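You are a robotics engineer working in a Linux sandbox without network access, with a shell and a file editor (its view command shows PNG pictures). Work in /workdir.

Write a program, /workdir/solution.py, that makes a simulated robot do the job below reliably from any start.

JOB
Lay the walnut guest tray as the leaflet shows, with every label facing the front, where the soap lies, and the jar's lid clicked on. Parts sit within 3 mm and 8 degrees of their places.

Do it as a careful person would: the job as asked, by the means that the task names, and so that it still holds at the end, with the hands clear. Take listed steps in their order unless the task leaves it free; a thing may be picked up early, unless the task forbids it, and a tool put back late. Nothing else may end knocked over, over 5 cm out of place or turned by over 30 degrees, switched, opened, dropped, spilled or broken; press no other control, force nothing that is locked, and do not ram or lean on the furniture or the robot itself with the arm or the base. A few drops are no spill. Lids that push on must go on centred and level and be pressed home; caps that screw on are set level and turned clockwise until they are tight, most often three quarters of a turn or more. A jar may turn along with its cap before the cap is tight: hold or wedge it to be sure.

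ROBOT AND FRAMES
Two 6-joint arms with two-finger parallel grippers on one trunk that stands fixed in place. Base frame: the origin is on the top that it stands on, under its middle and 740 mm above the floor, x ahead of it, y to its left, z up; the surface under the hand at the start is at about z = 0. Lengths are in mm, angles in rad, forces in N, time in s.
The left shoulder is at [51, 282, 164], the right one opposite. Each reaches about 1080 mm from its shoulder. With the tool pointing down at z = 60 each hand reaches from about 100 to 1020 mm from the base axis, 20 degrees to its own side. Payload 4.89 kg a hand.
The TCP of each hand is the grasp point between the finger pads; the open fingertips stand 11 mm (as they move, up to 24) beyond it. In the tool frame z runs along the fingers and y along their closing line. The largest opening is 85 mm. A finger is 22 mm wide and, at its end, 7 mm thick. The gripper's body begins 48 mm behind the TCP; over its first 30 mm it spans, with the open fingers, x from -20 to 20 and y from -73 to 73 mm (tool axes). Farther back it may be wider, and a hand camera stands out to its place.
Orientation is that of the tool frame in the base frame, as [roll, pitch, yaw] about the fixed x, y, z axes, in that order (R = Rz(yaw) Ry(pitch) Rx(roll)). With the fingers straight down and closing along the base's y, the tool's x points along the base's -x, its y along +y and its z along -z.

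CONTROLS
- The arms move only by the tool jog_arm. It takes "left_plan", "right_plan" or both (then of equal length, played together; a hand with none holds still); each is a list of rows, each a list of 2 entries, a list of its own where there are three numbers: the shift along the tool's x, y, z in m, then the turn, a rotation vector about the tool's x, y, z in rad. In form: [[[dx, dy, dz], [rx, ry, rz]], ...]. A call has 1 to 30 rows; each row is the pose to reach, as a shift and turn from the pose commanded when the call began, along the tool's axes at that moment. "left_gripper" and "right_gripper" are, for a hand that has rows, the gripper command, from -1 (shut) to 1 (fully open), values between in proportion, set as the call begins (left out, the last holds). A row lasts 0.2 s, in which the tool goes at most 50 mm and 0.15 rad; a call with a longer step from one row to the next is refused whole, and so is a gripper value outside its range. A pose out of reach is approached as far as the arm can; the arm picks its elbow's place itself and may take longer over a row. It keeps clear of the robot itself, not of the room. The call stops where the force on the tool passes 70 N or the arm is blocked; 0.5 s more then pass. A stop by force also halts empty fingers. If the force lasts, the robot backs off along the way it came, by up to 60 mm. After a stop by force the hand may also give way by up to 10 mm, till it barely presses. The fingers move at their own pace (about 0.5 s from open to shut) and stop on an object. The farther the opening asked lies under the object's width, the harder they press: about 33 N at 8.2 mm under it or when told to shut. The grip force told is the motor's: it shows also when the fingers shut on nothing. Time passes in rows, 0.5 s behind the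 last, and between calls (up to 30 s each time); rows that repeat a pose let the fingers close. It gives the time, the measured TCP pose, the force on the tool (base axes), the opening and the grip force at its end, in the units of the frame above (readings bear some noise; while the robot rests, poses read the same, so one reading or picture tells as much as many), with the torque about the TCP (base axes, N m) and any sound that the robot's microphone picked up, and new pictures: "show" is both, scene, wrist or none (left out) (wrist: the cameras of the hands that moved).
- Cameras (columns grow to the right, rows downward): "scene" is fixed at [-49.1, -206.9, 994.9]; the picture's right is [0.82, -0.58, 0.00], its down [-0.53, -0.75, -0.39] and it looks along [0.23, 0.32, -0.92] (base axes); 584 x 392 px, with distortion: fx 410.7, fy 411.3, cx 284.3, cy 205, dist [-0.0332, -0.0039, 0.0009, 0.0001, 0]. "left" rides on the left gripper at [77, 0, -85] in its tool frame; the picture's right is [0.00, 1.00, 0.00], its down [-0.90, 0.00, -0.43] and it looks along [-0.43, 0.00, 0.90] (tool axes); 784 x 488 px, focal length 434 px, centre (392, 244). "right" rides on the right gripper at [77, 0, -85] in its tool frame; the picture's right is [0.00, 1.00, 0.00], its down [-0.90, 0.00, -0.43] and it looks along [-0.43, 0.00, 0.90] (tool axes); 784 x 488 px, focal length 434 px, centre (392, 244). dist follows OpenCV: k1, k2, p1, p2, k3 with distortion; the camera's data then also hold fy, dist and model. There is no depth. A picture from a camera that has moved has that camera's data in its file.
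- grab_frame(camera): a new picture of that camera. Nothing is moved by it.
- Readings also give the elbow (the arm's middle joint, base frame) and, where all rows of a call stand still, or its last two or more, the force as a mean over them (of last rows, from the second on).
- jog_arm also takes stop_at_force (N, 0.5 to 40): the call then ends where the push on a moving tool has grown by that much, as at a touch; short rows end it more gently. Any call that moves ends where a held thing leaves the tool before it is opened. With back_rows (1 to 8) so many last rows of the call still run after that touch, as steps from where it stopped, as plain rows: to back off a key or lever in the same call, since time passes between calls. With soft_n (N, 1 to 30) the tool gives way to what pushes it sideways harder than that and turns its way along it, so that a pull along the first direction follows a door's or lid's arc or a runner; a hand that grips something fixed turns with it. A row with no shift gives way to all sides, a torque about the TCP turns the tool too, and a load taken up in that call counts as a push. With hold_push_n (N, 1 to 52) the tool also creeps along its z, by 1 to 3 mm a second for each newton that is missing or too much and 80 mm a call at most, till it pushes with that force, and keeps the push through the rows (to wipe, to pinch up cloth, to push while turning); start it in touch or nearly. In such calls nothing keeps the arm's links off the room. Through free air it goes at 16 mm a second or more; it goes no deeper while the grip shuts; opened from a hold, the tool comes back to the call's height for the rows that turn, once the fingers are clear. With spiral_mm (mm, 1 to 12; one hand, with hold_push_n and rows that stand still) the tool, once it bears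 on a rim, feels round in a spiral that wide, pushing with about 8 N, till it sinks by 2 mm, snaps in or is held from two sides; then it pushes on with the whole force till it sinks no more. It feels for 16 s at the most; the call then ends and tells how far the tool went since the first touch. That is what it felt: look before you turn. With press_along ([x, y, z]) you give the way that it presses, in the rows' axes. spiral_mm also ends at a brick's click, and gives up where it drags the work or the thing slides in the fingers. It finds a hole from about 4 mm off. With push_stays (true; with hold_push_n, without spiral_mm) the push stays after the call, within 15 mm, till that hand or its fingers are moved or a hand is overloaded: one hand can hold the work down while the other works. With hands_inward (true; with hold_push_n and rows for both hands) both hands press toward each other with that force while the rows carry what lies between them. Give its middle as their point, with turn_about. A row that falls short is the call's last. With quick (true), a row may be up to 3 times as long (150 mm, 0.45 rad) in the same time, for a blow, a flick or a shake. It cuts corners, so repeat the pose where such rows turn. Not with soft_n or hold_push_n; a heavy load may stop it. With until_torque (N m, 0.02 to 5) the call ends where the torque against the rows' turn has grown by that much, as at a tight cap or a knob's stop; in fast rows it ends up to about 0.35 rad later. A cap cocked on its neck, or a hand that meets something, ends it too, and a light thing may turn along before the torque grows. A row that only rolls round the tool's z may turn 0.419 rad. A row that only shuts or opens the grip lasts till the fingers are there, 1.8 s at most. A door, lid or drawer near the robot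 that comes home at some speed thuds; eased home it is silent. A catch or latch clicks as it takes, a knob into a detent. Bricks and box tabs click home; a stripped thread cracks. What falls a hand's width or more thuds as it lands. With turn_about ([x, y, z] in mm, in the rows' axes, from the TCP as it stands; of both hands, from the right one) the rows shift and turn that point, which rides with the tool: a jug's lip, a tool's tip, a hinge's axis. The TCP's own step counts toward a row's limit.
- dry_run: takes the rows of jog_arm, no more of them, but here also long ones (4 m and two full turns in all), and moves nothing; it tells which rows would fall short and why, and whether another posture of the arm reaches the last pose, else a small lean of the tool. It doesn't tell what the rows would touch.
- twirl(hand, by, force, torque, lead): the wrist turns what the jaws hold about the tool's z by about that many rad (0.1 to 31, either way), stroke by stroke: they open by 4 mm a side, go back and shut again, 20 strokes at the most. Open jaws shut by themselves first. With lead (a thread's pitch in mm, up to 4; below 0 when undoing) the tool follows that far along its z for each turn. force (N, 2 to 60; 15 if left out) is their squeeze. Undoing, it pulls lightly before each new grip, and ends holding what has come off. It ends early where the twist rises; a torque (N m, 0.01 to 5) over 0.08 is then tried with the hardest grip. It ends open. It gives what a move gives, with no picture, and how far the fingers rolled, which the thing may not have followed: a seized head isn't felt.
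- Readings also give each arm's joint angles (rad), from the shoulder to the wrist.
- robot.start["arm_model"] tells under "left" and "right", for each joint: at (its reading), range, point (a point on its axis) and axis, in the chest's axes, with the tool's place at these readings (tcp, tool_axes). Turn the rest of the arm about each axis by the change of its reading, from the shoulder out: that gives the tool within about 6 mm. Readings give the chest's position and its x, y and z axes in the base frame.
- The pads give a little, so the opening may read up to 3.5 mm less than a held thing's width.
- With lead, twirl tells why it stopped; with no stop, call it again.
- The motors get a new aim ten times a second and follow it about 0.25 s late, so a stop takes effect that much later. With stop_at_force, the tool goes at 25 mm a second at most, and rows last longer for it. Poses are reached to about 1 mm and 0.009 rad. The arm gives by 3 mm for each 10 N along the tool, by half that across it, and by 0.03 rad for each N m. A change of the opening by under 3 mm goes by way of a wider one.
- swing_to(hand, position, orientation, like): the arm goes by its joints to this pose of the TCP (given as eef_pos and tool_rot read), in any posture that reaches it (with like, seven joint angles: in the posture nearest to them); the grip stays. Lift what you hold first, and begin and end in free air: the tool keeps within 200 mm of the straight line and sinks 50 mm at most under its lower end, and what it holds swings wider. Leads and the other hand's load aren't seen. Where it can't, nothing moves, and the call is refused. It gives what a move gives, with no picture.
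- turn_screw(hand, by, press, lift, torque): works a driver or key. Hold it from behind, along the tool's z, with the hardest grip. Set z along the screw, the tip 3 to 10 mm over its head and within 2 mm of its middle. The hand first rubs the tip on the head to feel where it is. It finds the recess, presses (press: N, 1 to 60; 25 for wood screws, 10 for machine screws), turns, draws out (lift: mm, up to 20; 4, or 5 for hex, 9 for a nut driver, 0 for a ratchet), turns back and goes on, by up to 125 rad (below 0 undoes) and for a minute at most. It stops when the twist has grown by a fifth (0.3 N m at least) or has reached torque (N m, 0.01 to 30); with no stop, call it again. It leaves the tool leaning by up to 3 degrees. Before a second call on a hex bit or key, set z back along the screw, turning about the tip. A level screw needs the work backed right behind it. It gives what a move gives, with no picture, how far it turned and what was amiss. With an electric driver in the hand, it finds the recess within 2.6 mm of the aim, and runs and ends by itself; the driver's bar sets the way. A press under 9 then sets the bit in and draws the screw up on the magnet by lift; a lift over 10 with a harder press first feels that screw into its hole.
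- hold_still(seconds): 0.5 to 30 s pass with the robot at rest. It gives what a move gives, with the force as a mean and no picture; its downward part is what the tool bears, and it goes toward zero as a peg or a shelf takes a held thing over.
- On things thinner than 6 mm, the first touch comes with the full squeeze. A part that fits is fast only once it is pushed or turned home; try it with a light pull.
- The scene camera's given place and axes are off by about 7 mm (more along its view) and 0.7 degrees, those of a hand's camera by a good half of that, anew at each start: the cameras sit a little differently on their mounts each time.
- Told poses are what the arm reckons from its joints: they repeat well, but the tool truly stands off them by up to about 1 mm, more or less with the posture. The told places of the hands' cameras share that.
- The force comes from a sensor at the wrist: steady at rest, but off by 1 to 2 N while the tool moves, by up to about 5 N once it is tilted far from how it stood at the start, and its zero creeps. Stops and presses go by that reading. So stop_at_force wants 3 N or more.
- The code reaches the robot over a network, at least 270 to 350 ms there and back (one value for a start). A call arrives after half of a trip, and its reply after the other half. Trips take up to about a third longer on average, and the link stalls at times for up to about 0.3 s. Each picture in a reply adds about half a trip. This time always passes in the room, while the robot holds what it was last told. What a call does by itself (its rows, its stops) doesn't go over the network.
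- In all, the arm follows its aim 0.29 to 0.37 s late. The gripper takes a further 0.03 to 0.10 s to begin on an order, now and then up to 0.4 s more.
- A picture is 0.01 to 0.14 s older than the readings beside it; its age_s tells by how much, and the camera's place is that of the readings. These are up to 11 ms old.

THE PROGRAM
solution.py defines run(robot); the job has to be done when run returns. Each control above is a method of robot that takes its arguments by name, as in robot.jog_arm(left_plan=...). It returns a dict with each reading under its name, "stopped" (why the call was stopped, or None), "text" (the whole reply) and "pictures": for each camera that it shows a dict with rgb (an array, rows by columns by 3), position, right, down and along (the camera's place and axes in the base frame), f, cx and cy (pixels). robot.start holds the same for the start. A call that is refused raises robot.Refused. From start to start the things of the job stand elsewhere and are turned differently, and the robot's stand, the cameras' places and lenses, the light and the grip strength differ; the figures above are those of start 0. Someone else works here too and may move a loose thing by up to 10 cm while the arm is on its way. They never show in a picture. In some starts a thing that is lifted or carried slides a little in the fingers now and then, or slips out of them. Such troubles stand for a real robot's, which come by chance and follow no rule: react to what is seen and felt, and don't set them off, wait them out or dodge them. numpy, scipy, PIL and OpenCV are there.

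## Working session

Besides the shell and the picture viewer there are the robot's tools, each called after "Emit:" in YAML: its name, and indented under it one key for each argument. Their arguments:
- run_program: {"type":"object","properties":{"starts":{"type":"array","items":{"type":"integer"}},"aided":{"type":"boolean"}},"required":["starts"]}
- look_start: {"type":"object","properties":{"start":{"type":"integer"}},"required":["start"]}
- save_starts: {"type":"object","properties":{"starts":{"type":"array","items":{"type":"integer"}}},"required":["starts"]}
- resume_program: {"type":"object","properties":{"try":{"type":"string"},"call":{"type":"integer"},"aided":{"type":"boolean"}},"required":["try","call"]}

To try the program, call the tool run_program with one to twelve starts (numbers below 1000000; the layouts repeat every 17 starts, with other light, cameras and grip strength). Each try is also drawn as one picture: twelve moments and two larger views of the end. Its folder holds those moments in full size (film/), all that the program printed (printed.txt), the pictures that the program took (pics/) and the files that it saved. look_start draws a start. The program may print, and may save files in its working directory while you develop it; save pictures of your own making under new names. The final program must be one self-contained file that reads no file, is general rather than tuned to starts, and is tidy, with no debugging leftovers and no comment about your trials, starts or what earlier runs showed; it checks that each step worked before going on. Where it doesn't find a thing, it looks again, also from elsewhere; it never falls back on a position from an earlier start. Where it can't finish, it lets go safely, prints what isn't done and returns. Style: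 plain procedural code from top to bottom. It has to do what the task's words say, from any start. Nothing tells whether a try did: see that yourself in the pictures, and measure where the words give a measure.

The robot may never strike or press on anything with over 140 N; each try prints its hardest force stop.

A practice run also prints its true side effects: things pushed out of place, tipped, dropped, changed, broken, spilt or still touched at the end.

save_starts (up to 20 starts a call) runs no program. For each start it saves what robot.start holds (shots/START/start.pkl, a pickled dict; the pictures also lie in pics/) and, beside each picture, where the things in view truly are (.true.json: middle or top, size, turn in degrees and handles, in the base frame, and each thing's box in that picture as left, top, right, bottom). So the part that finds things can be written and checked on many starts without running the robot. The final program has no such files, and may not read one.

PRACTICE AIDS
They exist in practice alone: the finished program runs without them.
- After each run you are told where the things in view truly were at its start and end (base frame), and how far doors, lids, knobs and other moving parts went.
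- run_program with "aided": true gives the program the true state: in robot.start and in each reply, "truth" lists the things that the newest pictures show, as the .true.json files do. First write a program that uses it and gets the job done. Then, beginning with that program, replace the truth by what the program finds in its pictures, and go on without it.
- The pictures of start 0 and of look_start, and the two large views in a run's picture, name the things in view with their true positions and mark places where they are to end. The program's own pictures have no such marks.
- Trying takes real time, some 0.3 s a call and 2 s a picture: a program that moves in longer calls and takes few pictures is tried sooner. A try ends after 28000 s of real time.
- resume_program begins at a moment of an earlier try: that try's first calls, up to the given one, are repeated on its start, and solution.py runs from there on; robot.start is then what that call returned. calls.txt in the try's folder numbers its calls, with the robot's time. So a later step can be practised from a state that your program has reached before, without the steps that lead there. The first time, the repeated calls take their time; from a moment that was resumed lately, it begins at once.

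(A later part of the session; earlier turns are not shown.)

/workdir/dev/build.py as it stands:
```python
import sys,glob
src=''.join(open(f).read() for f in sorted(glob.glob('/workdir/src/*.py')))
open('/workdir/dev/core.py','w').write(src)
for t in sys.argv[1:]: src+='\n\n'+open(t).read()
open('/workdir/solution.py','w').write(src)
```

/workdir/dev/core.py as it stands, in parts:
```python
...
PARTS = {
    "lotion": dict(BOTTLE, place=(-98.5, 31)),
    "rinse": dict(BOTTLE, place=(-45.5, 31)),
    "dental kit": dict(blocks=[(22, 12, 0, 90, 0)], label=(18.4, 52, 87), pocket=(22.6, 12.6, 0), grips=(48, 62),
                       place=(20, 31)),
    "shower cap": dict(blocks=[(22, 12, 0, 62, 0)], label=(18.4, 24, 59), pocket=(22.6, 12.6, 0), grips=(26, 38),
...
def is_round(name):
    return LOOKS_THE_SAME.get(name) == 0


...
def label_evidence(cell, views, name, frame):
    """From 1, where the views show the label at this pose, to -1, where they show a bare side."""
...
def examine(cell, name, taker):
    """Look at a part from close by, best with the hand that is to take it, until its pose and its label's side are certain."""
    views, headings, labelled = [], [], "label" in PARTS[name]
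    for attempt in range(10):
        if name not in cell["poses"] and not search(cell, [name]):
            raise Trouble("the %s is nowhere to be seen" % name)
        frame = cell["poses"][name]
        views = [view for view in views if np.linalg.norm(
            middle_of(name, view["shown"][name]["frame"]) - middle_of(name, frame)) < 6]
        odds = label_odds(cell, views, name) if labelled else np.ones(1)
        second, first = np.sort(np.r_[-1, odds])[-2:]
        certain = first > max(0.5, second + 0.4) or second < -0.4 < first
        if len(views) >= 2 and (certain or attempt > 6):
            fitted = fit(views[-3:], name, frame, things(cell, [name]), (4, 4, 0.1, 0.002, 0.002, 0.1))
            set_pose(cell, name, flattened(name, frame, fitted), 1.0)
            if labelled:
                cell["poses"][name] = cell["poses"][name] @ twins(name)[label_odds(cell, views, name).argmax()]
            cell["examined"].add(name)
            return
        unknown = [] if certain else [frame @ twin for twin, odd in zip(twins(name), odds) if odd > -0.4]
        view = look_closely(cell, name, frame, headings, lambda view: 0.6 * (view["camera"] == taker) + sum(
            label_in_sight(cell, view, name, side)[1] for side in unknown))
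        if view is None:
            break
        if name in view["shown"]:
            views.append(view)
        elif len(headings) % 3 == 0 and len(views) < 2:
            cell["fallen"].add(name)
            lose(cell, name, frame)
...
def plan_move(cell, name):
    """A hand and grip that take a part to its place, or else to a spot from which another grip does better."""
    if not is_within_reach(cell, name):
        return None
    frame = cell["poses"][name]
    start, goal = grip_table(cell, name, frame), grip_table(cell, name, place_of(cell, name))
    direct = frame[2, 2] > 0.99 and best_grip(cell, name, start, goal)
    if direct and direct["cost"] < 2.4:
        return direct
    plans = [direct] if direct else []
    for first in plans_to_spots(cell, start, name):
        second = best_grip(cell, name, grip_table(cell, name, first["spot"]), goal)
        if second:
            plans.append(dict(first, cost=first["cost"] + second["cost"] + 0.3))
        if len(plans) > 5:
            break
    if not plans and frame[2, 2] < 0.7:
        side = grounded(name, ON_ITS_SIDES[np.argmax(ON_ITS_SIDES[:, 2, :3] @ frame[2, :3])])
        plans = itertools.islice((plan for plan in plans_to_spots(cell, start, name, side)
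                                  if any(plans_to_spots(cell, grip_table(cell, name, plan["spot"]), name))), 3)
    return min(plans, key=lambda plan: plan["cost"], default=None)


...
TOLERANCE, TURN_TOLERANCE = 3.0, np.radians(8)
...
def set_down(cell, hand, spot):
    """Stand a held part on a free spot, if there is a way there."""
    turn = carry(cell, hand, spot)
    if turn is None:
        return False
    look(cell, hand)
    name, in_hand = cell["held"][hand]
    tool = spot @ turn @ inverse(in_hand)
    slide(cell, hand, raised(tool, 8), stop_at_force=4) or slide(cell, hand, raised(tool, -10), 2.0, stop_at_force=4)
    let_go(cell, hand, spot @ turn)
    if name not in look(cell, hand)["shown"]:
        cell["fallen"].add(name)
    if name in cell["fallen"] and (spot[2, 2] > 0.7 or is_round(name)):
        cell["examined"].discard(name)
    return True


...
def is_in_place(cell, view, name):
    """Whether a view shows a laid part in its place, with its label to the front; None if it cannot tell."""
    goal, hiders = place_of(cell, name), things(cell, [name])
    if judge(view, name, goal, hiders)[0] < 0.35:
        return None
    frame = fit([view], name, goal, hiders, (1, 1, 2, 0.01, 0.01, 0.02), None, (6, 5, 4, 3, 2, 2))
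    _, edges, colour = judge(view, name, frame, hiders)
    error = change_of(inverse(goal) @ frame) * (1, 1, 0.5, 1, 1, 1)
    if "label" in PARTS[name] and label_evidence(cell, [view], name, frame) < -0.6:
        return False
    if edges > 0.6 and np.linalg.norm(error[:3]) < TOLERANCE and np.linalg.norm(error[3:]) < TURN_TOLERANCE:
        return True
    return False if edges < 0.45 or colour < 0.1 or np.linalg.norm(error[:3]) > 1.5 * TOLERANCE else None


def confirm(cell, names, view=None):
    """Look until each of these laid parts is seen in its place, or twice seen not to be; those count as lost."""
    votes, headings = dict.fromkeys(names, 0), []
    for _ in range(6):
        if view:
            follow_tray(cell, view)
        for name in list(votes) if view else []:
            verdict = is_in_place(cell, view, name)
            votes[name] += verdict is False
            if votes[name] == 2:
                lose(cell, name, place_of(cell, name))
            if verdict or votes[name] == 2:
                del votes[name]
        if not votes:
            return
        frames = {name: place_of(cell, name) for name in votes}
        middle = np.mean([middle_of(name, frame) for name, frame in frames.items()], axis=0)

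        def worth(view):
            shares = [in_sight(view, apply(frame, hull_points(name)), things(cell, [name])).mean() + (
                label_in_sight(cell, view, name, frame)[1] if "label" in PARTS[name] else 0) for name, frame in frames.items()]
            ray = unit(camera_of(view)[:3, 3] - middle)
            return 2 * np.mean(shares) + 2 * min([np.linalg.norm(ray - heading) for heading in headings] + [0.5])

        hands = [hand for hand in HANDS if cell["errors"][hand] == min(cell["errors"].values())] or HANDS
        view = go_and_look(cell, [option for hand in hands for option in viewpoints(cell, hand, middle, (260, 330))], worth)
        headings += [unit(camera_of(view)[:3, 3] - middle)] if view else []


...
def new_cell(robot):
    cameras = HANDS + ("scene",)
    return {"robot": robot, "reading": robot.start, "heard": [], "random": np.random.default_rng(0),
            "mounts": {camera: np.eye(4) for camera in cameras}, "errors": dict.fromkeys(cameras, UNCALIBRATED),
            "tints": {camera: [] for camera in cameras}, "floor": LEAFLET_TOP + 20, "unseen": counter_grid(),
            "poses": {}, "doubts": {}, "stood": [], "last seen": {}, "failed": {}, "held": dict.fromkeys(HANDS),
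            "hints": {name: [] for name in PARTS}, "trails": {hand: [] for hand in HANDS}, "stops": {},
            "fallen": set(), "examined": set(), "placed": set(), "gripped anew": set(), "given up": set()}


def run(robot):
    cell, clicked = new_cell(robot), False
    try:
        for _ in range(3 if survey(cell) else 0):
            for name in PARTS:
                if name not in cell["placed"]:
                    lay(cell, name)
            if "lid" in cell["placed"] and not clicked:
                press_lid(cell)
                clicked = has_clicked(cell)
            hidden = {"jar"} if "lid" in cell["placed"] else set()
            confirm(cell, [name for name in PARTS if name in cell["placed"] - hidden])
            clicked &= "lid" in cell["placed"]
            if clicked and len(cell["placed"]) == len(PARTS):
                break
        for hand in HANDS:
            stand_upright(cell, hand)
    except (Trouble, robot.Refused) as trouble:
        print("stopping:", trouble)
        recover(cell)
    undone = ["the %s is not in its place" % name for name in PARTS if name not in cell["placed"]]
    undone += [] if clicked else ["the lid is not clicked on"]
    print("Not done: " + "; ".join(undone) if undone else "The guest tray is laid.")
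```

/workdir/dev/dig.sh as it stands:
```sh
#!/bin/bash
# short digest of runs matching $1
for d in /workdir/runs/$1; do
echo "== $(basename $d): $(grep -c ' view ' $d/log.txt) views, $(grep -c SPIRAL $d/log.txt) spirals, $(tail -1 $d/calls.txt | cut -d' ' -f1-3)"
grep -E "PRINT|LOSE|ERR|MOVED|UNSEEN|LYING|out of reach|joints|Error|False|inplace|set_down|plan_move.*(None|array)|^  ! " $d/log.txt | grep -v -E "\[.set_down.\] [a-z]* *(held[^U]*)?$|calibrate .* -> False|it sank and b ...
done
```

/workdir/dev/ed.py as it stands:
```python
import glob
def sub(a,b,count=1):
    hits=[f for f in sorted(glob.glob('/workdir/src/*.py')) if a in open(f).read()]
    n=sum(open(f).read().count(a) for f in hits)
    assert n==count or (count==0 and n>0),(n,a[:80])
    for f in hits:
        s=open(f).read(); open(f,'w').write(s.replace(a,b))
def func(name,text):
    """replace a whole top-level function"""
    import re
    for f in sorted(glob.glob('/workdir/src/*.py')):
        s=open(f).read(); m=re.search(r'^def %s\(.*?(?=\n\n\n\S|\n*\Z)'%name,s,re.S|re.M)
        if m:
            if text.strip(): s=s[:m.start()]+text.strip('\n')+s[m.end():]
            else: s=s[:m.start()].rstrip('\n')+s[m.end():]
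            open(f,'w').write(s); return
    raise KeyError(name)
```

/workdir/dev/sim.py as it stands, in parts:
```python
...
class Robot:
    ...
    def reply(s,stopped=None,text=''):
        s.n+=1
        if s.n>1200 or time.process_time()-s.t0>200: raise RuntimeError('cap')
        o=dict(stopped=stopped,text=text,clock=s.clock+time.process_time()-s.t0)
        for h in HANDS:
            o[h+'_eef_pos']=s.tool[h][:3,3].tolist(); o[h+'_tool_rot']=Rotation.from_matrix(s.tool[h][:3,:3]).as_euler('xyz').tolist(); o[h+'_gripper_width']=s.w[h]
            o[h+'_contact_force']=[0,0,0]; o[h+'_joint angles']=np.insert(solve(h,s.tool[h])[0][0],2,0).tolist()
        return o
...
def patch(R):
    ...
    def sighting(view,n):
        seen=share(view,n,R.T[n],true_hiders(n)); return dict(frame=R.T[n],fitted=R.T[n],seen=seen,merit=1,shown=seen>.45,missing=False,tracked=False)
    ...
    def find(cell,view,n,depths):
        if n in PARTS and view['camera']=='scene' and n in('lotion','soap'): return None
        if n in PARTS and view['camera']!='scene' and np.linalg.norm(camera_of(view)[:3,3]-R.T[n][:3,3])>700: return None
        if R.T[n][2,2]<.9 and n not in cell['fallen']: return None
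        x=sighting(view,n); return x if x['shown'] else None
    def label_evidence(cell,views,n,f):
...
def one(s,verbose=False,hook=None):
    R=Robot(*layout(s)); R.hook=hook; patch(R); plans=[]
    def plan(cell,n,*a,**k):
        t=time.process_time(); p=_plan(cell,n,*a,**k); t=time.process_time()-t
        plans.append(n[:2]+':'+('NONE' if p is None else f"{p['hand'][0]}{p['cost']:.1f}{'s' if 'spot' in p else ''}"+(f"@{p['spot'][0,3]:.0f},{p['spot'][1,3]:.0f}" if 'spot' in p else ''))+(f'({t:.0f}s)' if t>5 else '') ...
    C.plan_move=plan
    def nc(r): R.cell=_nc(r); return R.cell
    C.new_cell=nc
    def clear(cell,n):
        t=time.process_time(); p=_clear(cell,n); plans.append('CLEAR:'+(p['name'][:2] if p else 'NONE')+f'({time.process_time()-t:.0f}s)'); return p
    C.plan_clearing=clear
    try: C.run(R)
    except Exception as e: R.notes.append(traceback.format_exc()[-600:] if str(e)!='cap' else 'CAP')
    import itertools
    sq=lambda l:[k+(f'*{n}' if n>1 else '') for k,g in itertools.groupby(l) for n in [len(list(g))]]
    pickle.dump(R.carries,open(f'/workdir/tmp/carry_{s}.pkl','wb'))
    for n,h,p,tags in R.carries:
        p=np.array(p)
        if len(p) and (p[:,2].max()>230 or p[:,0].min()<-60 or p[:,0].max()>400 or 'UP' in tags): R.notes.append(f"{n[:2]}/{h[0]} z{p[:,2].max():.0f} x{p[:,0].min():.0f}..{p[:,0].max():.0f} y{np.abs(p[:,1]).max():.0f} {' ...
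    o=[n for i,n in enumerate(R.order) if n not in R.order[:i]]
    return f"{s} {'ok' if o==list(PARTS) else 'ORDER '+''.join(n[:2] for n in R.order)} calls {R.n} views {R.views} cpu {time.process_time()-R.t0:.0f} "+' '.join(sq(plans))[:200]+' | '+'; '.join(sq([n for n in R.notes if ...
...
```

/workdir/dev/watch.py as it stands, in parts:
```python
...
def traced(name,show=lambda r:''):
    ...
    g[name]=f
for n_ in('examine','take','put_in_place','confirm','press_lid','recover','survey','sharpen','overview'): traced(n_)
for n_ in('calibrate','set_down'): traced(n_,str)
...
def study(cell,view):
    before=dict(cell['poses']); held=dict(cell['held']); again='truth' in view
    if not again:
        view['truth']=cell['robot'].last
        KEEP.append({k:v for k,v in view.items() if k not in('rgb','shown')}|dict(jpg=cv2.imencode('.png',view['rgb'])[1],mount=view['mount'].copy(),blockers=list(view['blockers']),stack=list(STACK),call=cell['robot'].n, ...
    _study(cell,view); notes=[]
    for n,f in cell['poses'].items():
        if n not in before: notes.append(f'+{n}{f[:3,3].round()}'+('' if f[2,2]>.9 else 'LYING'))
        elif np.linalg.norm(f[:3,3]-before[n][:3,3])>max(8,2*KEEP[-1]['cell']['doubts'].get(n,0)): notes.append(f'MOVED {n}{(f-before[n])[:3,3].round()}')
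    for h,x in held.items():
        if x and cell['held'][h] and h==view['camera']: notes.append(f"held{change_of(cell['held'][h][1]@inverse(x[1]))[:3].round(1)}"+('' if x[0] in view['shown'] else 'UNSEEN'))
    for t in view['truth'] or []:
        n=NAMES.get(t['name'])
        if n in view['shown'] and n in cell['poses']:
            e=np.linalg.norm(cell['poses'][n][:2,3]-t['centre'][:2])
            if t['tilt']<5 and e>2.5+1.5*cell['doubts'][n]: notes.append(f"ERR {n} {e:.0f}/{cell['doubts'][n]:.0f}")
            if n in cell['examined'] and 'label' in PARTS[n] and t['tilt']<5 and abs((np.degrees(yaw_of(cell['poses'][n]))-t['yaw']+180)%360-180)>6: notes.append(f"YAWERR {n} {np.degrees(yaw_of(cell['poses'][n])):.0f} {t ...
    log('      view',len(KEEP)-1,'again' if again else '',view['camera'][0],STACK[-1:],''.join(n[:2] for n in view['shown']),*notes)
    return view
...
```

View /workdir/runs/042_start513/film.png

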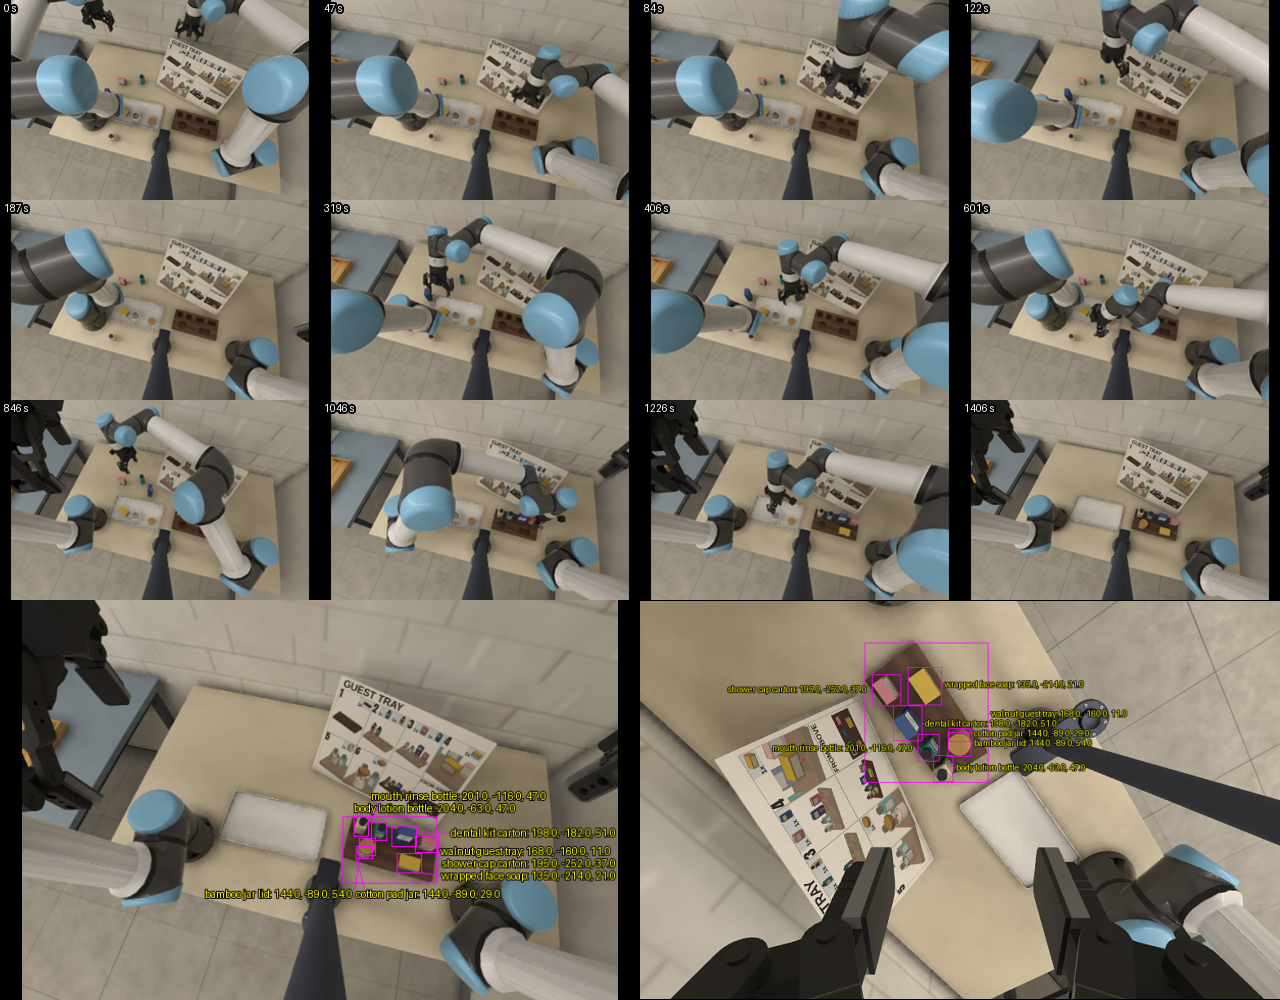

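```bash
cd /workdir; python - <<'E'
import sys; sys.path.insert(0,'dev')
from ed import *
sub('''"""Look at a part from close by, best with the hand that is to take it, until its pose and its label's side are certain."""''',
    '''"""Look at a part from close by, best with the hand that is to take it, for its pose and its label's side."""''')
sub("""            cell["examined"].add(name)
            return
        unknown =""","""            cell["examined"].add(name)
            cell["label guesses"][name] = 0 if certain else cell["label guesses"][name] + 1
            return
        unknown =""")
sub('''"""A hand and grip that take a part to its place, or else to a spot from which another grip does better."""''',
    '''"""A hand and grip that take a part to its place, or else to a spot for a better grip or a better look at its label."""''')
sub("""    if direct and direct["cost"] < 2.4:
        return direct
""","""    if direct and cell["label guesses"][name] == 1:
        direct["cost"] = np.inf
    if direct and direct["cost"] < 2.4:
        return direct
""")
sub("""    if name in cell["fallen"] and (spot[2, 2] > 0.7 or is_round(name)):
""","""    if cell["label guesses"][name] or (name in cell["fallen"] and (spot[2, 2] > 0.7 or is_round(name))):
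""")
sub("""    if "label" in PARTS[name] and label_evidence(cell, [view], name, frame) < -0.6:
        return False
    if edges > 0.6 and np.linalg.norm(error[:3]) < TOLERANCE and np.linalg.norm(error[3:]) < TURN_TOLERANCE:
        return True
""","""    label = label_evidence(cell, [view], name, frame) if "label" in PARTS[name] else 1.0
    if label < -0.6:
        return False
    if edges > 0.6 and np.linalg.norm(error[:3]) < TOLERANCE and np.linalg.norm(error[3:]) < TURN_TOLERANCE:
        return True if label > 0.4 or not cell["label guesses"][name] else None
""")
sub("""            votes[name] += verdict is False
""","""            votes[name] += verdict is False
            if verdict:
                cell["label guesses"][name] = 0
""")
sub("""            "fallen": set(), "examined": set(), "placed": set(), "gripped anew": set(), "given up": set()}""",
"""            "fallen": set(), "examined": set(), "placed": set(), "gripped anew": set(), "given up": set(),
            "label guesses": dict.fromkeys(PARTS, 0)}""")
sub("""    undone += [] if clicked else""","""    undone += ["the label of the %s could not be checked" % name for name in cell["placed"] if cell["label guesses"][name]]
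    undone += [] if clicked else""")
s=open('/workdir/dev/sim.py').read()
s=s.replace("    o=[n for i,n in enumerate(R.order)","""    R.notes+=['WRONGLABEL '+n for n in PARTS if 'label' in PARTS[n] and R.T[n][:3,1]@R.T['tray'][:3,1]<.9]
    o=[n for i,n in enumerate(R.order)""")
s=s.replace("time.process_time()-s.t0>200","time.process_time()-s.t0>400")
s=s.replace("        x=sighting(view,n); return x if x['shown'] else None","        x=sighting(view,n); return x if x['shown'] else None")
open('/workdir/dev/sim.py','w').write(s)
w=open('/workdir/dev/watch.py').read()
w=w.replace("for n_ in('examine','take',","traced('examine',lambda r:CUR['cell']['label guesses'] if any(CUR['cell']['label guesses'].values()) else '')\nfor n_ in('take',")
w=w.replace("    before=dict(cell['poses']); held","    CUR['cell']=cell; before=dict(cell['poses']); held")
open('/workdir/dev/watch.py','w').write(w)
E
python dev/build.py dev/watch.py; awk 'length>132' dev/core.py; (timeout 420 python dev/sim.py "[3,0]" > tmp/sim_c.txt 2>&1 &)
```

```text
(no output)
```

Emit:
run_program:
  starts: [513,530,547,564,542]
  aided: true

```text
start 513: the program ran to its end; ended at 1267 s after 468 calls; force stops 0; side effects: none; picture: runs/044_start513/film.png
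truly, at the start (base frame, mm): walnut guest tray middle [167.0, -161.0, 11.0], turned -92.0 degrees; body lotion bottle middle [-20.0, 264.0, 41.0], turned -84.0 degrees; mouth rinse bottle middle [369.0, 212.0, 41.0], turned 126.0 degrees; dental kit carton middle [211.0, 377.0, 45.0], turned -164.0 degrees; shower cap carton middle [330.0, 334.0, 31.0], turned -89.0 degrees; wrapped face soap middle [141.0, 260.0, 19.0], turned -107.0 degrees; cotton pad jar middle [125.0, 176.0, 27.0], turned -90.0 degrees; bamboo jar lid middle [126.0, 86.0, 13.0], turned -90.0 degrees; guest tray leaflet middle [408.0, -105.0, 133.0], turned -107.0 degrees
truly, at the end (base frame, mm): walnut guest tray middle [167.0, -161.0, 11.0], turned -92.0 degrees; body lotion bottle middle [203.0, -64.0, 47.0], turned -92.0 degrees; mouth rinse bottle middle [201.0, -118.0, 47.0], turned -93.0 degrees; dental kit carton middle [197.0, -183.0, 51.0], turned -93.0 degrees; shower cap carton middle [194.0, -253.0, 37.0], turned -93.0 degrees; wrapped face soap middle [135.0, -215.0, 21.0], turned -93.0 degrees; cotton pad jar middle [143.0, -90.0, 29.0], turned 81.0 degrees; bamboo jar lid middle [143.0, -90.0, 54.0], turned -117.0 degrees
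The guest tray is laid.

start 530: the program ran to its end; ended at 839 s after 365 calls; force stops 0; side effects: none; picture: runs/044_start530/film.png
truly, at the start (base frame, mm): walnut guest tray middle [167.0, -161.0, 11.0], turned -92.0 degrees; body lotion bottle middle [-20.0, 264.0, 41.0], turned -84.0 degrees; mouth rinse bottle middle [369.0, 212.0, 41.0], turned 126.0 degrees; shower cap carton middle [330.0, 334.0, 31.0], turned -89.0 degrees; wrapped face soap middle [141.0, 260.0, 19.0], turned -107.0 degrees; cotton pad jar middle [125.0, 176.0, 27.0], turned -90.0 degrees; bamboo jar lid middle [126.0, 86.0, 13.0], turned -90.0 degrees; guest tray leaflet middle [408.0, -105.0, 133.0], turned -107.0 degrees
truly, at the end (base frame, mm): walnut guest tray middle [167.0, -161.0, 11.0], turned -92.0 degrees; body lotion bottle middle [202.0, -65.0, 47.0], turned -92.0 degrees; mouth rinse bottle middle [200.0, -118.0, 47.0], turned -92.0 degrees; dental kit carton middle [198.0, -182.0, 51.0], turned -92.0 degrees; shower cap carton middle [194.0, -252.0, 37.0], turned -92.0 degrees; wrapped face soap middle [135.0, -215.0, 21.0], turned -93.0 degrees; cotton pad jar middle [142.0, -90.0, 29.0], turned 101.0 degrees; bamboo jar lid middle [142.0, -90.0, 54.0], turned 27.0 degrees
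The guest tray is laid.

start 547: the program ran to its end; ended at 1378 s after 464 calls; force stops 0; side effects: none; picture: runs/044_start547/film.png
truly, at the start (base frame, mm): walnut guest tray middle [167.0, -161.0, 11.0], turned -92.0 degrees; body lotion bottle middle [-20.0, 264.0, 41.0], turned -84.0 degrees; mouth rinse bottle middle [369.0, 212.0, 41.0], turned 126.0 degrees; shower cap carton middle [330.0, 334.0, 31.0], turned -89.0 degrees; wrapped face soap middle [141.0, 260.0, 19.0], turned -107.0 degrees; cotton pad jar middle [125.0, 176.0, 27.0], turned -90.0 degrees; bamboo jar lid middle [126.0, 86.0, 13.0], turned -90.0 degrees; guest tray leaflet middle [408.0, -105.0, 133.0], turned -107.0 degrees; white supply tray middle [159.0, 187.0, 7.0], turned -90.0 degrees
truly, at the end (base frame, mm): walnut guest tray middle [168.0, -161.0, 11.0], turned -92.0 degrees; body lotion bottle middle [-25.0, 311.0, 15.0], turned 97.0 degrees; mouth rinse bottle middle [200.0, -118.0, 47.0], turned -93.0 degrees; dental kit carton middle [197.0, -183.0, 51.0], turned -93.0 degrees; shower cap carton middle [195.0, -252.0, 37.0], turned -92.0 degrees; wrapped face soap middle [135.0, -215.0, 21.0], turned -93.0 degrees; cotton pad jar middle [143.0, -89.0, 29.0], turned 102.0 degrees; bamboo jar lid middle [143.0, -89.0, 54.0], turned -21.0 degrees
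Not done: the lotion is not in its place

start 564: the program ran to its end; ended at 1447 s after 474 calls; force stops 0; side effects: none; picture: runs/044_start564/film.png
truly, at the start (base frame, mm): walnut guest tray middle [167.0, -161.0, 11.0], turned -92.0 degrees; body lotion bottle middle [-20.0, 264.0, 41.0], turned -84.0 degrees; mouth rinse bottle middle [369.0, 212.0, 41.0], turned 126.0 degrees; dental kit carton middle [211.0, 377.0, 45.0], turned -164.0 degrees; shower cap carton middle [330.0, 334.0, 31.0], turned -89.0 degrees; wrapped face soap middle [141.0, 260.0, 19.0], turned -107.0 degrees; cotton pad jar middle [125.0, 176.0, 27.0], turned -90.0 degrees; bamboo jar lid middle [126.0, 86.0, 13.0], turned -90.0 degrees; guest tray leaflet middle [408.0, -105.0, 133.0], turned -107.0 degrees; white supply tray middle [159.0, 187.0, 7.0], turned -90.0 degrees
truly, at the end (base frame, mm): walnut guest tray middle [167.0, -160.0, 11.0], turned -92.0 degrees; body lotion bottle middle [203.0, -64.0, 47.0], turned -92.0 degrees; mouth rinse bottle middle [201.0, -116.0, 47.0], turned -93.0 degrees; dental kit carton middle [198.0, -180.0, 51.0], turned -92.0 degrees; shower cap carton middle [195.0, -251.0, 37.0], turned -91.0 degrees; wrapped face soap middle [134.0, -214.0, 21.0], turned -92.0 degrees; cotton pad jar middle [142.0, -87.0, 29.0], turned -91.0 degrees; bamboo jar lid middle [142.0, -87.0, 54.0], turned 97.0 degrees
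The guest tray is laid.

start 542: the program ran to its end; ended at 1009 s after 409 calls; force stops 0; side effects: none; picture: runs/044_start542/film.png
truly, at the start (base frame, mm): walnut guest tray middle [153.0, -187.0, 11.0], turned 77.0 degrees; body lotion bottle middle [-26.0, 114.0, 41.0], turned -140.0 degrees; mouth rinse bottle middle [197.0, 150.0, 45.0], turned 83.0 degrees; dental kit carton middle [307.0, 119.0, 45.0], turned -58.0 degrees; shower cap carton middle [385.0, 231.0, 31.0], turned 154.0 degrees; cotton pad jar middle [122.0, 175.0, 27.0], turned -89.0 degrees; bamboo jar lid middle [124.0, 85.0, 13.0], turned -89.0 degrees; guest tray leaflet middle [493.0, -49.0, 133.0], turned -95.0 degrees
truly, at the end (base frame, mm): walnut guest tray middle [153.0, -187.0, 11.0], turned 77.0 degrees; body lotion bottle middle [101.0, -276.0, 47.0], turned 77.0 degrees; mouth rinse bottle middle [113.0, -223.0, 47.0], turned 77.0 degrees; dental kit carton middle [128.0, -161.0, 51.0], turned 77.0 degrees; shower cap carton middle [145.0, -93.0, 37.0], turned 77.0 degrees; wrapped face soap middle [196.0, -140.0, 21.0], turned 77.0 degrees; cotton pad jar middle [163.0, -263.0, 29.0], turned 110.0 degrees; bamboo jar lid middle [164.0, -263.0, 55.0], turned -156.0 degrees
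The guest tray is laid.
```

```bash
cd /workdir && dev/dig.sh "044_start547*" 130 14 | head -150; cat tmp/sim_c.txt | tail -30
```

```text
== 044_start547: 107 views, 0 spirals, 464 1377.4 s
view 12  l ['sharpen'] lesurideshsolija MOVED shower cap[9. 2. 0.] MOVED dental kit[10.  1.  0.]
PRINT trying again: the lotion does not show clearly
plan_move lotion -> None | call 91 clock 441.1 cpu 0
plan_move lotion -> None | call 99 clock 469.3 cpu 0
set_down right -> True | call 123 clock 526.6 cpu 1
plan_move lotion -> ('lotion', 'right', 2.15, 'tilt', 0.3, array([  0., 260.,   0.])) | call 123 clock 526.6 cpu 1
view 28  r ['take'] sushsoliloja YAWERR lotion -173 -84.0
view 29  r ['take'] solo YAWERR lotion -173 -84.0
! 133 554.9 ['stopped in row 5 (right hand): the held thing left the tool; the commanded pose is now the measured one']
LOSE lotion [-17.94 264.74 116.19]
PRINT trying again: the lotion slipped out of the fingers
plan_move lotion -> None | call 165 clock 659.0 cpu 0
plan_move lotion -> None | call 173 clock 686.0 cpu 0
! 197 750.0 ['heard: thud', 'stopped in row 8 (left hand): the held thing left the tool; the commanded pose is now the measured on
0 ok calls 302 views 68 cpu 87 lo:r0.8*2 ri:r0.8*2 de:r0.9*2 sh:l0.8*2 so:r2.4s@285,-40*2 so:l1.2 ja:r0.8*2 li:l1.6*2 | 
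```

```bash
cd /workdir && cp -r src tmp/src_044 && wc -l src/*.py && cat src/h_handle.py
```

```text
   308 src/a_model.py
   289 src/b_motion.py
   144 src/c_camera.py
   191 src/d_see.py
   412 src/e_find.py
   231 src/f_search.py
   173 src/g_plan.py
   317 src/h_handle.py
  2065 total


# ---------------------------------------------------------------------------------- handling

PATIENCE = 3000.0
SQUEEZE = 9.0
LAST_LOOK = 45.0
TOLERANCE, TURN_TOLERANCE = 3.0, np.radians(8)


def downward(cell, hand):
    """Straight down, in the tool's axes."""
    return (-tool_now(cell, hand)[2, :3]).tolist()


def descend(cell, hand, goal):
    """Go to a pose among the things, where nothing should be touched."""
    if slide(cell, hand, goal, stop_at_force=8):
        raise Trouble("the %s hand met something" % hand)


def take(cell, plan):
    """Grip a part as planned, if it is still where it was, and lift it."""
    name, hand, grip, width = plan["name"], plan["hand"], plan["grip"], plan["width"]
    planned = cell["poses"][name]

    def gap_at(frame):
        return grip_gaps(cell, hand, name, frame, grip[None], np.array([width]))[0]

    opening = width + np.clip(FINGER_PLAY + 2 * (gap_at(planned) - 3), FINGER_PLAY, WIDE_PLAY)
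    cell["failed"].setdefault(name, []).append((hand, planned @ grip))
    if not travel(cell, hand, column(planned @ grip, name, planned), opening):
        raise Trouble("there is no clear way to the %s" % name)
    for height in (LAST_LOOK, 0):
        look(cell, hand)
        frame = cell["poses"].get(name)
        if name not in cell["examined"] or gap_between(name, planned, frame) > 6:
            cell["examined"].discard(name)
            raise Trouble("the %s has been moved" % name)
        if gap_at(frame) < 0:
            raise Trouble("there is too little room beside the %s" % name)
        descend(cell, hand, raised(frame @ grip, height))
    settle(cell, hand, frame @ grip)
    in_hand = inverse(tool_now(cell, hand)) @ frame
    set_opening(cell, hand, width - SQUEEZE, 5)
    if abs(opening_now(cell, hand) - width + 1) > 3.5:
        set_opening(cell, hand, max(opening, opening_now(cell, hand) + FINGER_PLAY))
        cell["examined"].discard(name)
        raise Trouble("the fingers did not close on the %s" % name)
    cell["failed"][name].pop()
    cell["stops"].clear()
    cell["held"][hand], cell["last seen"][name] = (name, in_hand), cell["poses"].pop(name)
    rise(cell, hand)


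def carry(cell, hand, goal):
    """Bring a held part over a pose; gives the turn with which it came, as a round part may have any, or None."""
    name, in_hand = cell["held"][hand]
    width = held_width(cell, hand)
    turns = pose(yaw=ROUND_TURNS if is_round(name) else np.zeros(1))
    choice = turns @ inverse(in_hand)
    gaps = grip_gaps(cell, hand, name, goal, choice, np.full(len(turns), width))
    for index in np.argsort(-gaps)[:np.count_nonzero(gaps > 0.5)]:
        if travel(cell, hand, column(goal @ choice[index], name, goal)):
            return turns[index]
        cell["failed"].setdefault(name, []).append((hand, goal @ choice[index]))
    return None


def let_go(cell, hand, frame):
    """Open the fingers round a part that rests at `frame`, and leave it."""
    name, width = cell["held"][hand][0], held_width(cell, hand)
    cell["held"][hand] = None
    set_pose(cell, name, frame, 2.0)
    set_opening(cell, hand, width + FINGER_PLAY)
    rise(cell, hand)


def set_down(cell, hand, spot):
    """Stand a held part on a free spot, if there is a way there."""
    turn = carry(cell, hand, spot)
    if turn is None:
        return False
    look(cell, hand)
    name, in_hand = cell["held"][hand]
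    tool = spot @ turn @ inverse(in_hand)
    slide(cell, hand, raised(tool, 8), stop_at_force=4) or slide(cell, hand, raised(tool, -10), 2.0, stop_at_force=4)
    let_go(cell, hand, spot @ turn)
    if name not in look(cell, hand)["shown"]:
        cell["fallen"].add(name)
    if cell["label guesses"][name] or (name in cell["fallen"] and (spot[2, 2] > 0.7 or is_round(name))):
        cell["examined"].discard(name)
    return True


def aim(cell, hand, turn):
    """The tool's pose that puts a held part in its place, from one picture of both the part and the guest tray."""
    name, before = cell["held"][hand]
    view = look(cell, hand)
    in_hand = cell["held"][hand][1]
    if gap_between(name, before, in_hand) > FAR_SLIDE:
        raise Trouble("the %s has slid too far in the fingers" % name)
    if name not in view["shown"] and name not in cell["gripped anew"]:
        cell["gripped anew"].add(name)
        raise Trouble("the %s does not show between the fingers" % name)
    follow_tray(cell, view)
    return place_of(cell, name) @ turn @ inverse(in_hand)


def put_in_place(cell, hand):
    """Lower a held part into its place; if it lands on the rim, push it in, or else feel for the hole."""
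    name = cell["held"][hand][0]
    depth = LID_PLUG if name == "lid" else TRAY_TOP - POCKET_FLOOR
    for _ in range(3):
        expected = place_of(cell, name)
        turn = carry(cell, hand, expected)
        if turn is None:
            raise Trouble("there is no clear way to the place of the %s" % name)
        tool = aim(cell, hand, turn)
        if gap_between(name, expected, place_of(cell, name)) < 6:
            break

    def is_in():
        return tool_now(cell, hand)[2, 3] - tool[2, 3] < 0.55 * depth

    for radius in (3, 4, 6):
        descend(cell, hand, raised(tool, depth + 6))
        tool = aim(cell, hand, turn)
        settle(cell, hand, raised(tool, depth + 4))
        slide(cell, hand, raised(tool, -9), 2.0, stop_at_force=4)
        for feeling in ({}, {"spiral_mm": radius}):
            if not is_in():
                jog(cell, hand, [tool_now(cell, hand)] * 4, hold_push_n=8, press_along=downward(cell, hand), **feeling)
        if is_in():
            let_go(cell, hand, place_of(cell, name) @ turn)
            cell["placed"].add(name)
            return
    cell["failed"].setdefault(name, []).append((hand, tool))
    raise Trouble("the %s does not go into its place" % name)


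def is_in_place(cell, view, name):
    """Whether a view shows a laid part in its place, with its label to the front; None if it cannot tell."""
    goal, hiders = place_of(cell, name), things(cell, [name])
    if judge(view, name, goal, hiders)[0] < 0.35:
        return None
    frame = fit([view], name, goal, hiders, (1, 1, 2, 0.01, 0.01, 0.02), None, (6, 5, 4, 3, 2, 2))
    _, edges, colour = judge(view, name, frame, hiders)
    error = change_of(inverse(goal) @ frame) * (1, 1, 0.5, 1, 1, 1)
    label = label_evidence(cell, [view], name, frame) if "label" in PARTS[name] else 1.0
    if label < -0.6:
        return False
    if edges > 0.6 and np.linalg.norm(error[:3]) < TOLERANCE and np.linalg.norm(error[3:]) < TURN_TOLERANCE:
        return True if label > 0.4 or not cell["label guesses"][name] else None
    return False if edges < 0.45 or colour < 0.1 or np.linalg.norm(error[:3]) > 1.5 * TOLERANCE else None


def confirm(cell, names, view=None):
    """Look until each of these laid parts is seen in its place, or twice seen not to be; those count as lost."""
    votes, headings = dict.fromkeys(names, 0), []
    for _ in range(6):
        if view:
            follow_tray(cell, view)
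        for name in list(votes) if view else []:
            verdict = is_in_place(cell, view, name)
            votes[name] += verdict is False
            if verdict:
                cell["label guesses"][name] = 0
            if votes[name] == 2:
                lose(cell, name, place_of(cell, name))
            if verdict or votes[name] == 2:
                del votes[name]
        if not votes:
            return
        frames = {name: place_of(cell, name) for name in votes}
        middle = np.mean([middle_of(name, frame) for name, frame in frames.items()], axis=0)

        def worth(view):
            shares = [in_sight(view, apply(frame, hull_points(name)), things(cell, [name])).mean() + (
                label_in_sight(cell, view, name, frame)[1] if "label" in PARTS[name] else 0) for name, frame in frames.items()]
            ray = unit(camera_of(view)[:3, 3] - middle)
            return 2 * np.mean(shares) + 2 * min([np.linalg.norm(ray - heading) for heading in headings] + [0.5])

        hands = [hand for hand in HANDS if cell["errors"][hand] == min(cell["errors"].values())] or HANDS
        view = go_and_look(cell, [option for hand in hands for option in viewpoints(cell, hand, middle, (260, 330))], worth)
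        headings += [unit(camera_of(view)[:3, 3] - middle)] if view else []


def press_lid(cell):
    """Press the lid home with shut fingertips on its middle, until it clicks."""
    lid = place_of(cell, "lid")
    yaw, tilt = np.array(list(itertools.product(np.arange(16) * np.pi / 8, TILTS[:5]))).T
    tips = np.c_[11 * np.sign(tilt), np.zeros(len(tilt)), np.full(len(tilt), -tip_reach(0))]
    choice = pose((0, 0, PARTS["lid"]["blocks"][0][3] + 5), yaw, tilt) @ DOWN @ pose(tips)
    options = [(3 / gap + 4 * tilt[index] ** 2 + length_of([joints_now(cell, hand), solve(hand, lid @ choice[index])[0][0]]) / 5000,
                hand, index) for hand in HANDS
               for index, gap in enumerate(grip_gaps(cell, hand, "lid", lid, choice, np.zeros(len(choice)))) if gap > GRIP_GAP]
    for _, hand, index in sorted(options)[:12]:
        if not travel(cell, hand, column(lid @ choice[index], "lid", lid), 0):
            continue
        descend(cell, hand, raised(lid @ choice[index], 6))
        slide(cell, hand, raised(lid @ choice[index], -9), 2.0, stop_at_force=4)
        for push in (10, 15, 22, 30, 40):
            jog(cell, hand, [tool_now(cell, hand)] * 4, hold_push_n=push, press_along=downward(cell, hand))
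            if has_clicked(cell) and push > 10:
                break
        rise(cell, hand)
        return


def has_clicked(cell):
    return any("snap" in sound or "click" in sound for sound in cell["heard"])


def recover(cell):
    """After trouble: both hands empty and above the things."""
    for hand in HANDS:
        try:
            rise(cell, hand)
            if cell["held"][hand]:
                name, in_hand = cell["held"][hand]
                if not any(set_down(cell, hand, spot) for spot in free_spots(cell, name) + [cell["last seen"][name]]):
                    slide(cell, hand, raised(tool_now(cell, hand), -1.5 * HOVER), 5.0, stop_at_force=4)
                    let_go(cell, hand, tool_now(cell, hand) @ in_hand)
                    lose(cell, name, cell["poses"][name])
        except (Trouble, cell["robot"].Refused) as trouble:
            print("while recovering:", trouble)


def move(cell, plan):
    """Take a part as planned, and lay it in its place or stand it on the plan's spot."""
    take(cell, plan)
    if "spot" not in plan:
        cell["heard"].clear()
        put_in_place(cell, plan["hand"])
        confirm(cell, [plan["name"]], look(cell, plan["hand"]))
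    elif not set_down(cell, plan["hand"], plan["spot"]):
        raise Trouble("there is no clear way to set the %s down" % plan["name"])


def lay(cell, name):
    """Bring one part to its place, in as many moves as that takes."""
    for _ in range(20):
        if name in cell["placed"] or (name == "lid" and "jar" not in cell["placed"]) or cell["reading"]["clock"] > PATIENCE:
            return
        try:
            lost = [part for part in PARTS if part not in cell["poses"] and part not in cell["given up"]]
            if not search(cell, lost):
                cell["given up"].update(part for part in lost if part not in cell["poses"])
            if name not in cell["poses"]:
                return
            calibrate_hands(cell)
            plan = plan_move(cell, name) or plan_clearing(cell, name) or dict(name=name, hand=None)
            if plan["name"] not in cell["examined"]:
                examine(cell, plan["name"], plan["hand"])
            elif plan["hand"]:
                move(cell, plan)
            elif cell["failed"].pop(name, None) or cell["stops"]:
                cell["stops"].clear()
            else:
                return
        except (Trouble, cell["robot"].Refused) as trouble:
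            print("trying again:", trouble)
            recover(cell)


def survey(cell):
    """Find all the things and calibrate the cameras; tells whether the guest tray was found."""
    study(cell, new_view(cell, "scene", cell["robot"].start["pictures"]["scene"]))
    overview(cell)
    search(cell, THINGS)
    if "tray" not in cell["poses"]:
        return False
    cell["floor"] = OVER_THINGS
    cell["stood"] = [frame[:2, 3] for frame in cell["poses"].values()]
    calibrate_hands(cell)
    overview(cell)
    for name in ("leaflet", "supply"):
        sharpen(cell, name)
    return True


def new_cell(robot):
    cameras = HANDS + ("scene",)
    return {"robot": robot, "reading": robot.start, "heard": [], "random": np.random.default_rng(0),
            "mounts": {camera: np.eye(4) for camera in cameras}, "errors": dict.fromkeys(cameras, UNCALIBRATED),
            "tints": {camera: [] for camera in cameras}, "floor": LEAFLET_TOP + 20, "unseen": counter_grid(),
            "poses": {}, "doubts": {}, "stood": [], "last seen": {}, "failed": {}, "held": dict.fromkeys(HANDS),
            "hints": {name: [] for name in PARTS}, "trails": {hand: [] for hand in HANDS}, "stops": {},
            "fallen": set(), "examined": set(), "placed": set(), "gripped anew": set(), "given up": set(),
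            "label guesses": dict.fromkeys(PARTS, 0)}


def run(robot):
    cell, clicked = new_cell(robot), False
    try:
        for _ in range(3 if survey(cell) else 0):
            for name in PARTS:
                if name not in cell["placed"]:
                    lay(cell, name)
            if "lid" in cell["placed"] and not clicked:
                press_lid(cell)
                clicked = has_clicked(cell)
            hidden = {"jar"} if "lid" in cell["placed"] else set()
            confirm(cell, [name for name in PARTS if name in cell["placed"] - hidden])
            clicked &= "lid" in cell["placed"]
            if clicked and len(cell["placed"]) == len(PARTS):
                break
        for hand in HANDS:
            stand_upright(cell, hand)
    except (Trouble, robot.Refused) as trouble:
        print("stopping:", trouble)
        recover(cell)
    undone = ["the %s is not in its place" % name for name in PARTS if name not in cell["placed"]]
    undone += ["the label of the %s could not be checked" % name for name in cell["placed"] if cell["label guesses"][name]]
    undone += [] if clicked else ["the lid is not clicked on"]
    print("Not done: " + "; ".join(undone) if undone else "The guest tray is laid.")
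```

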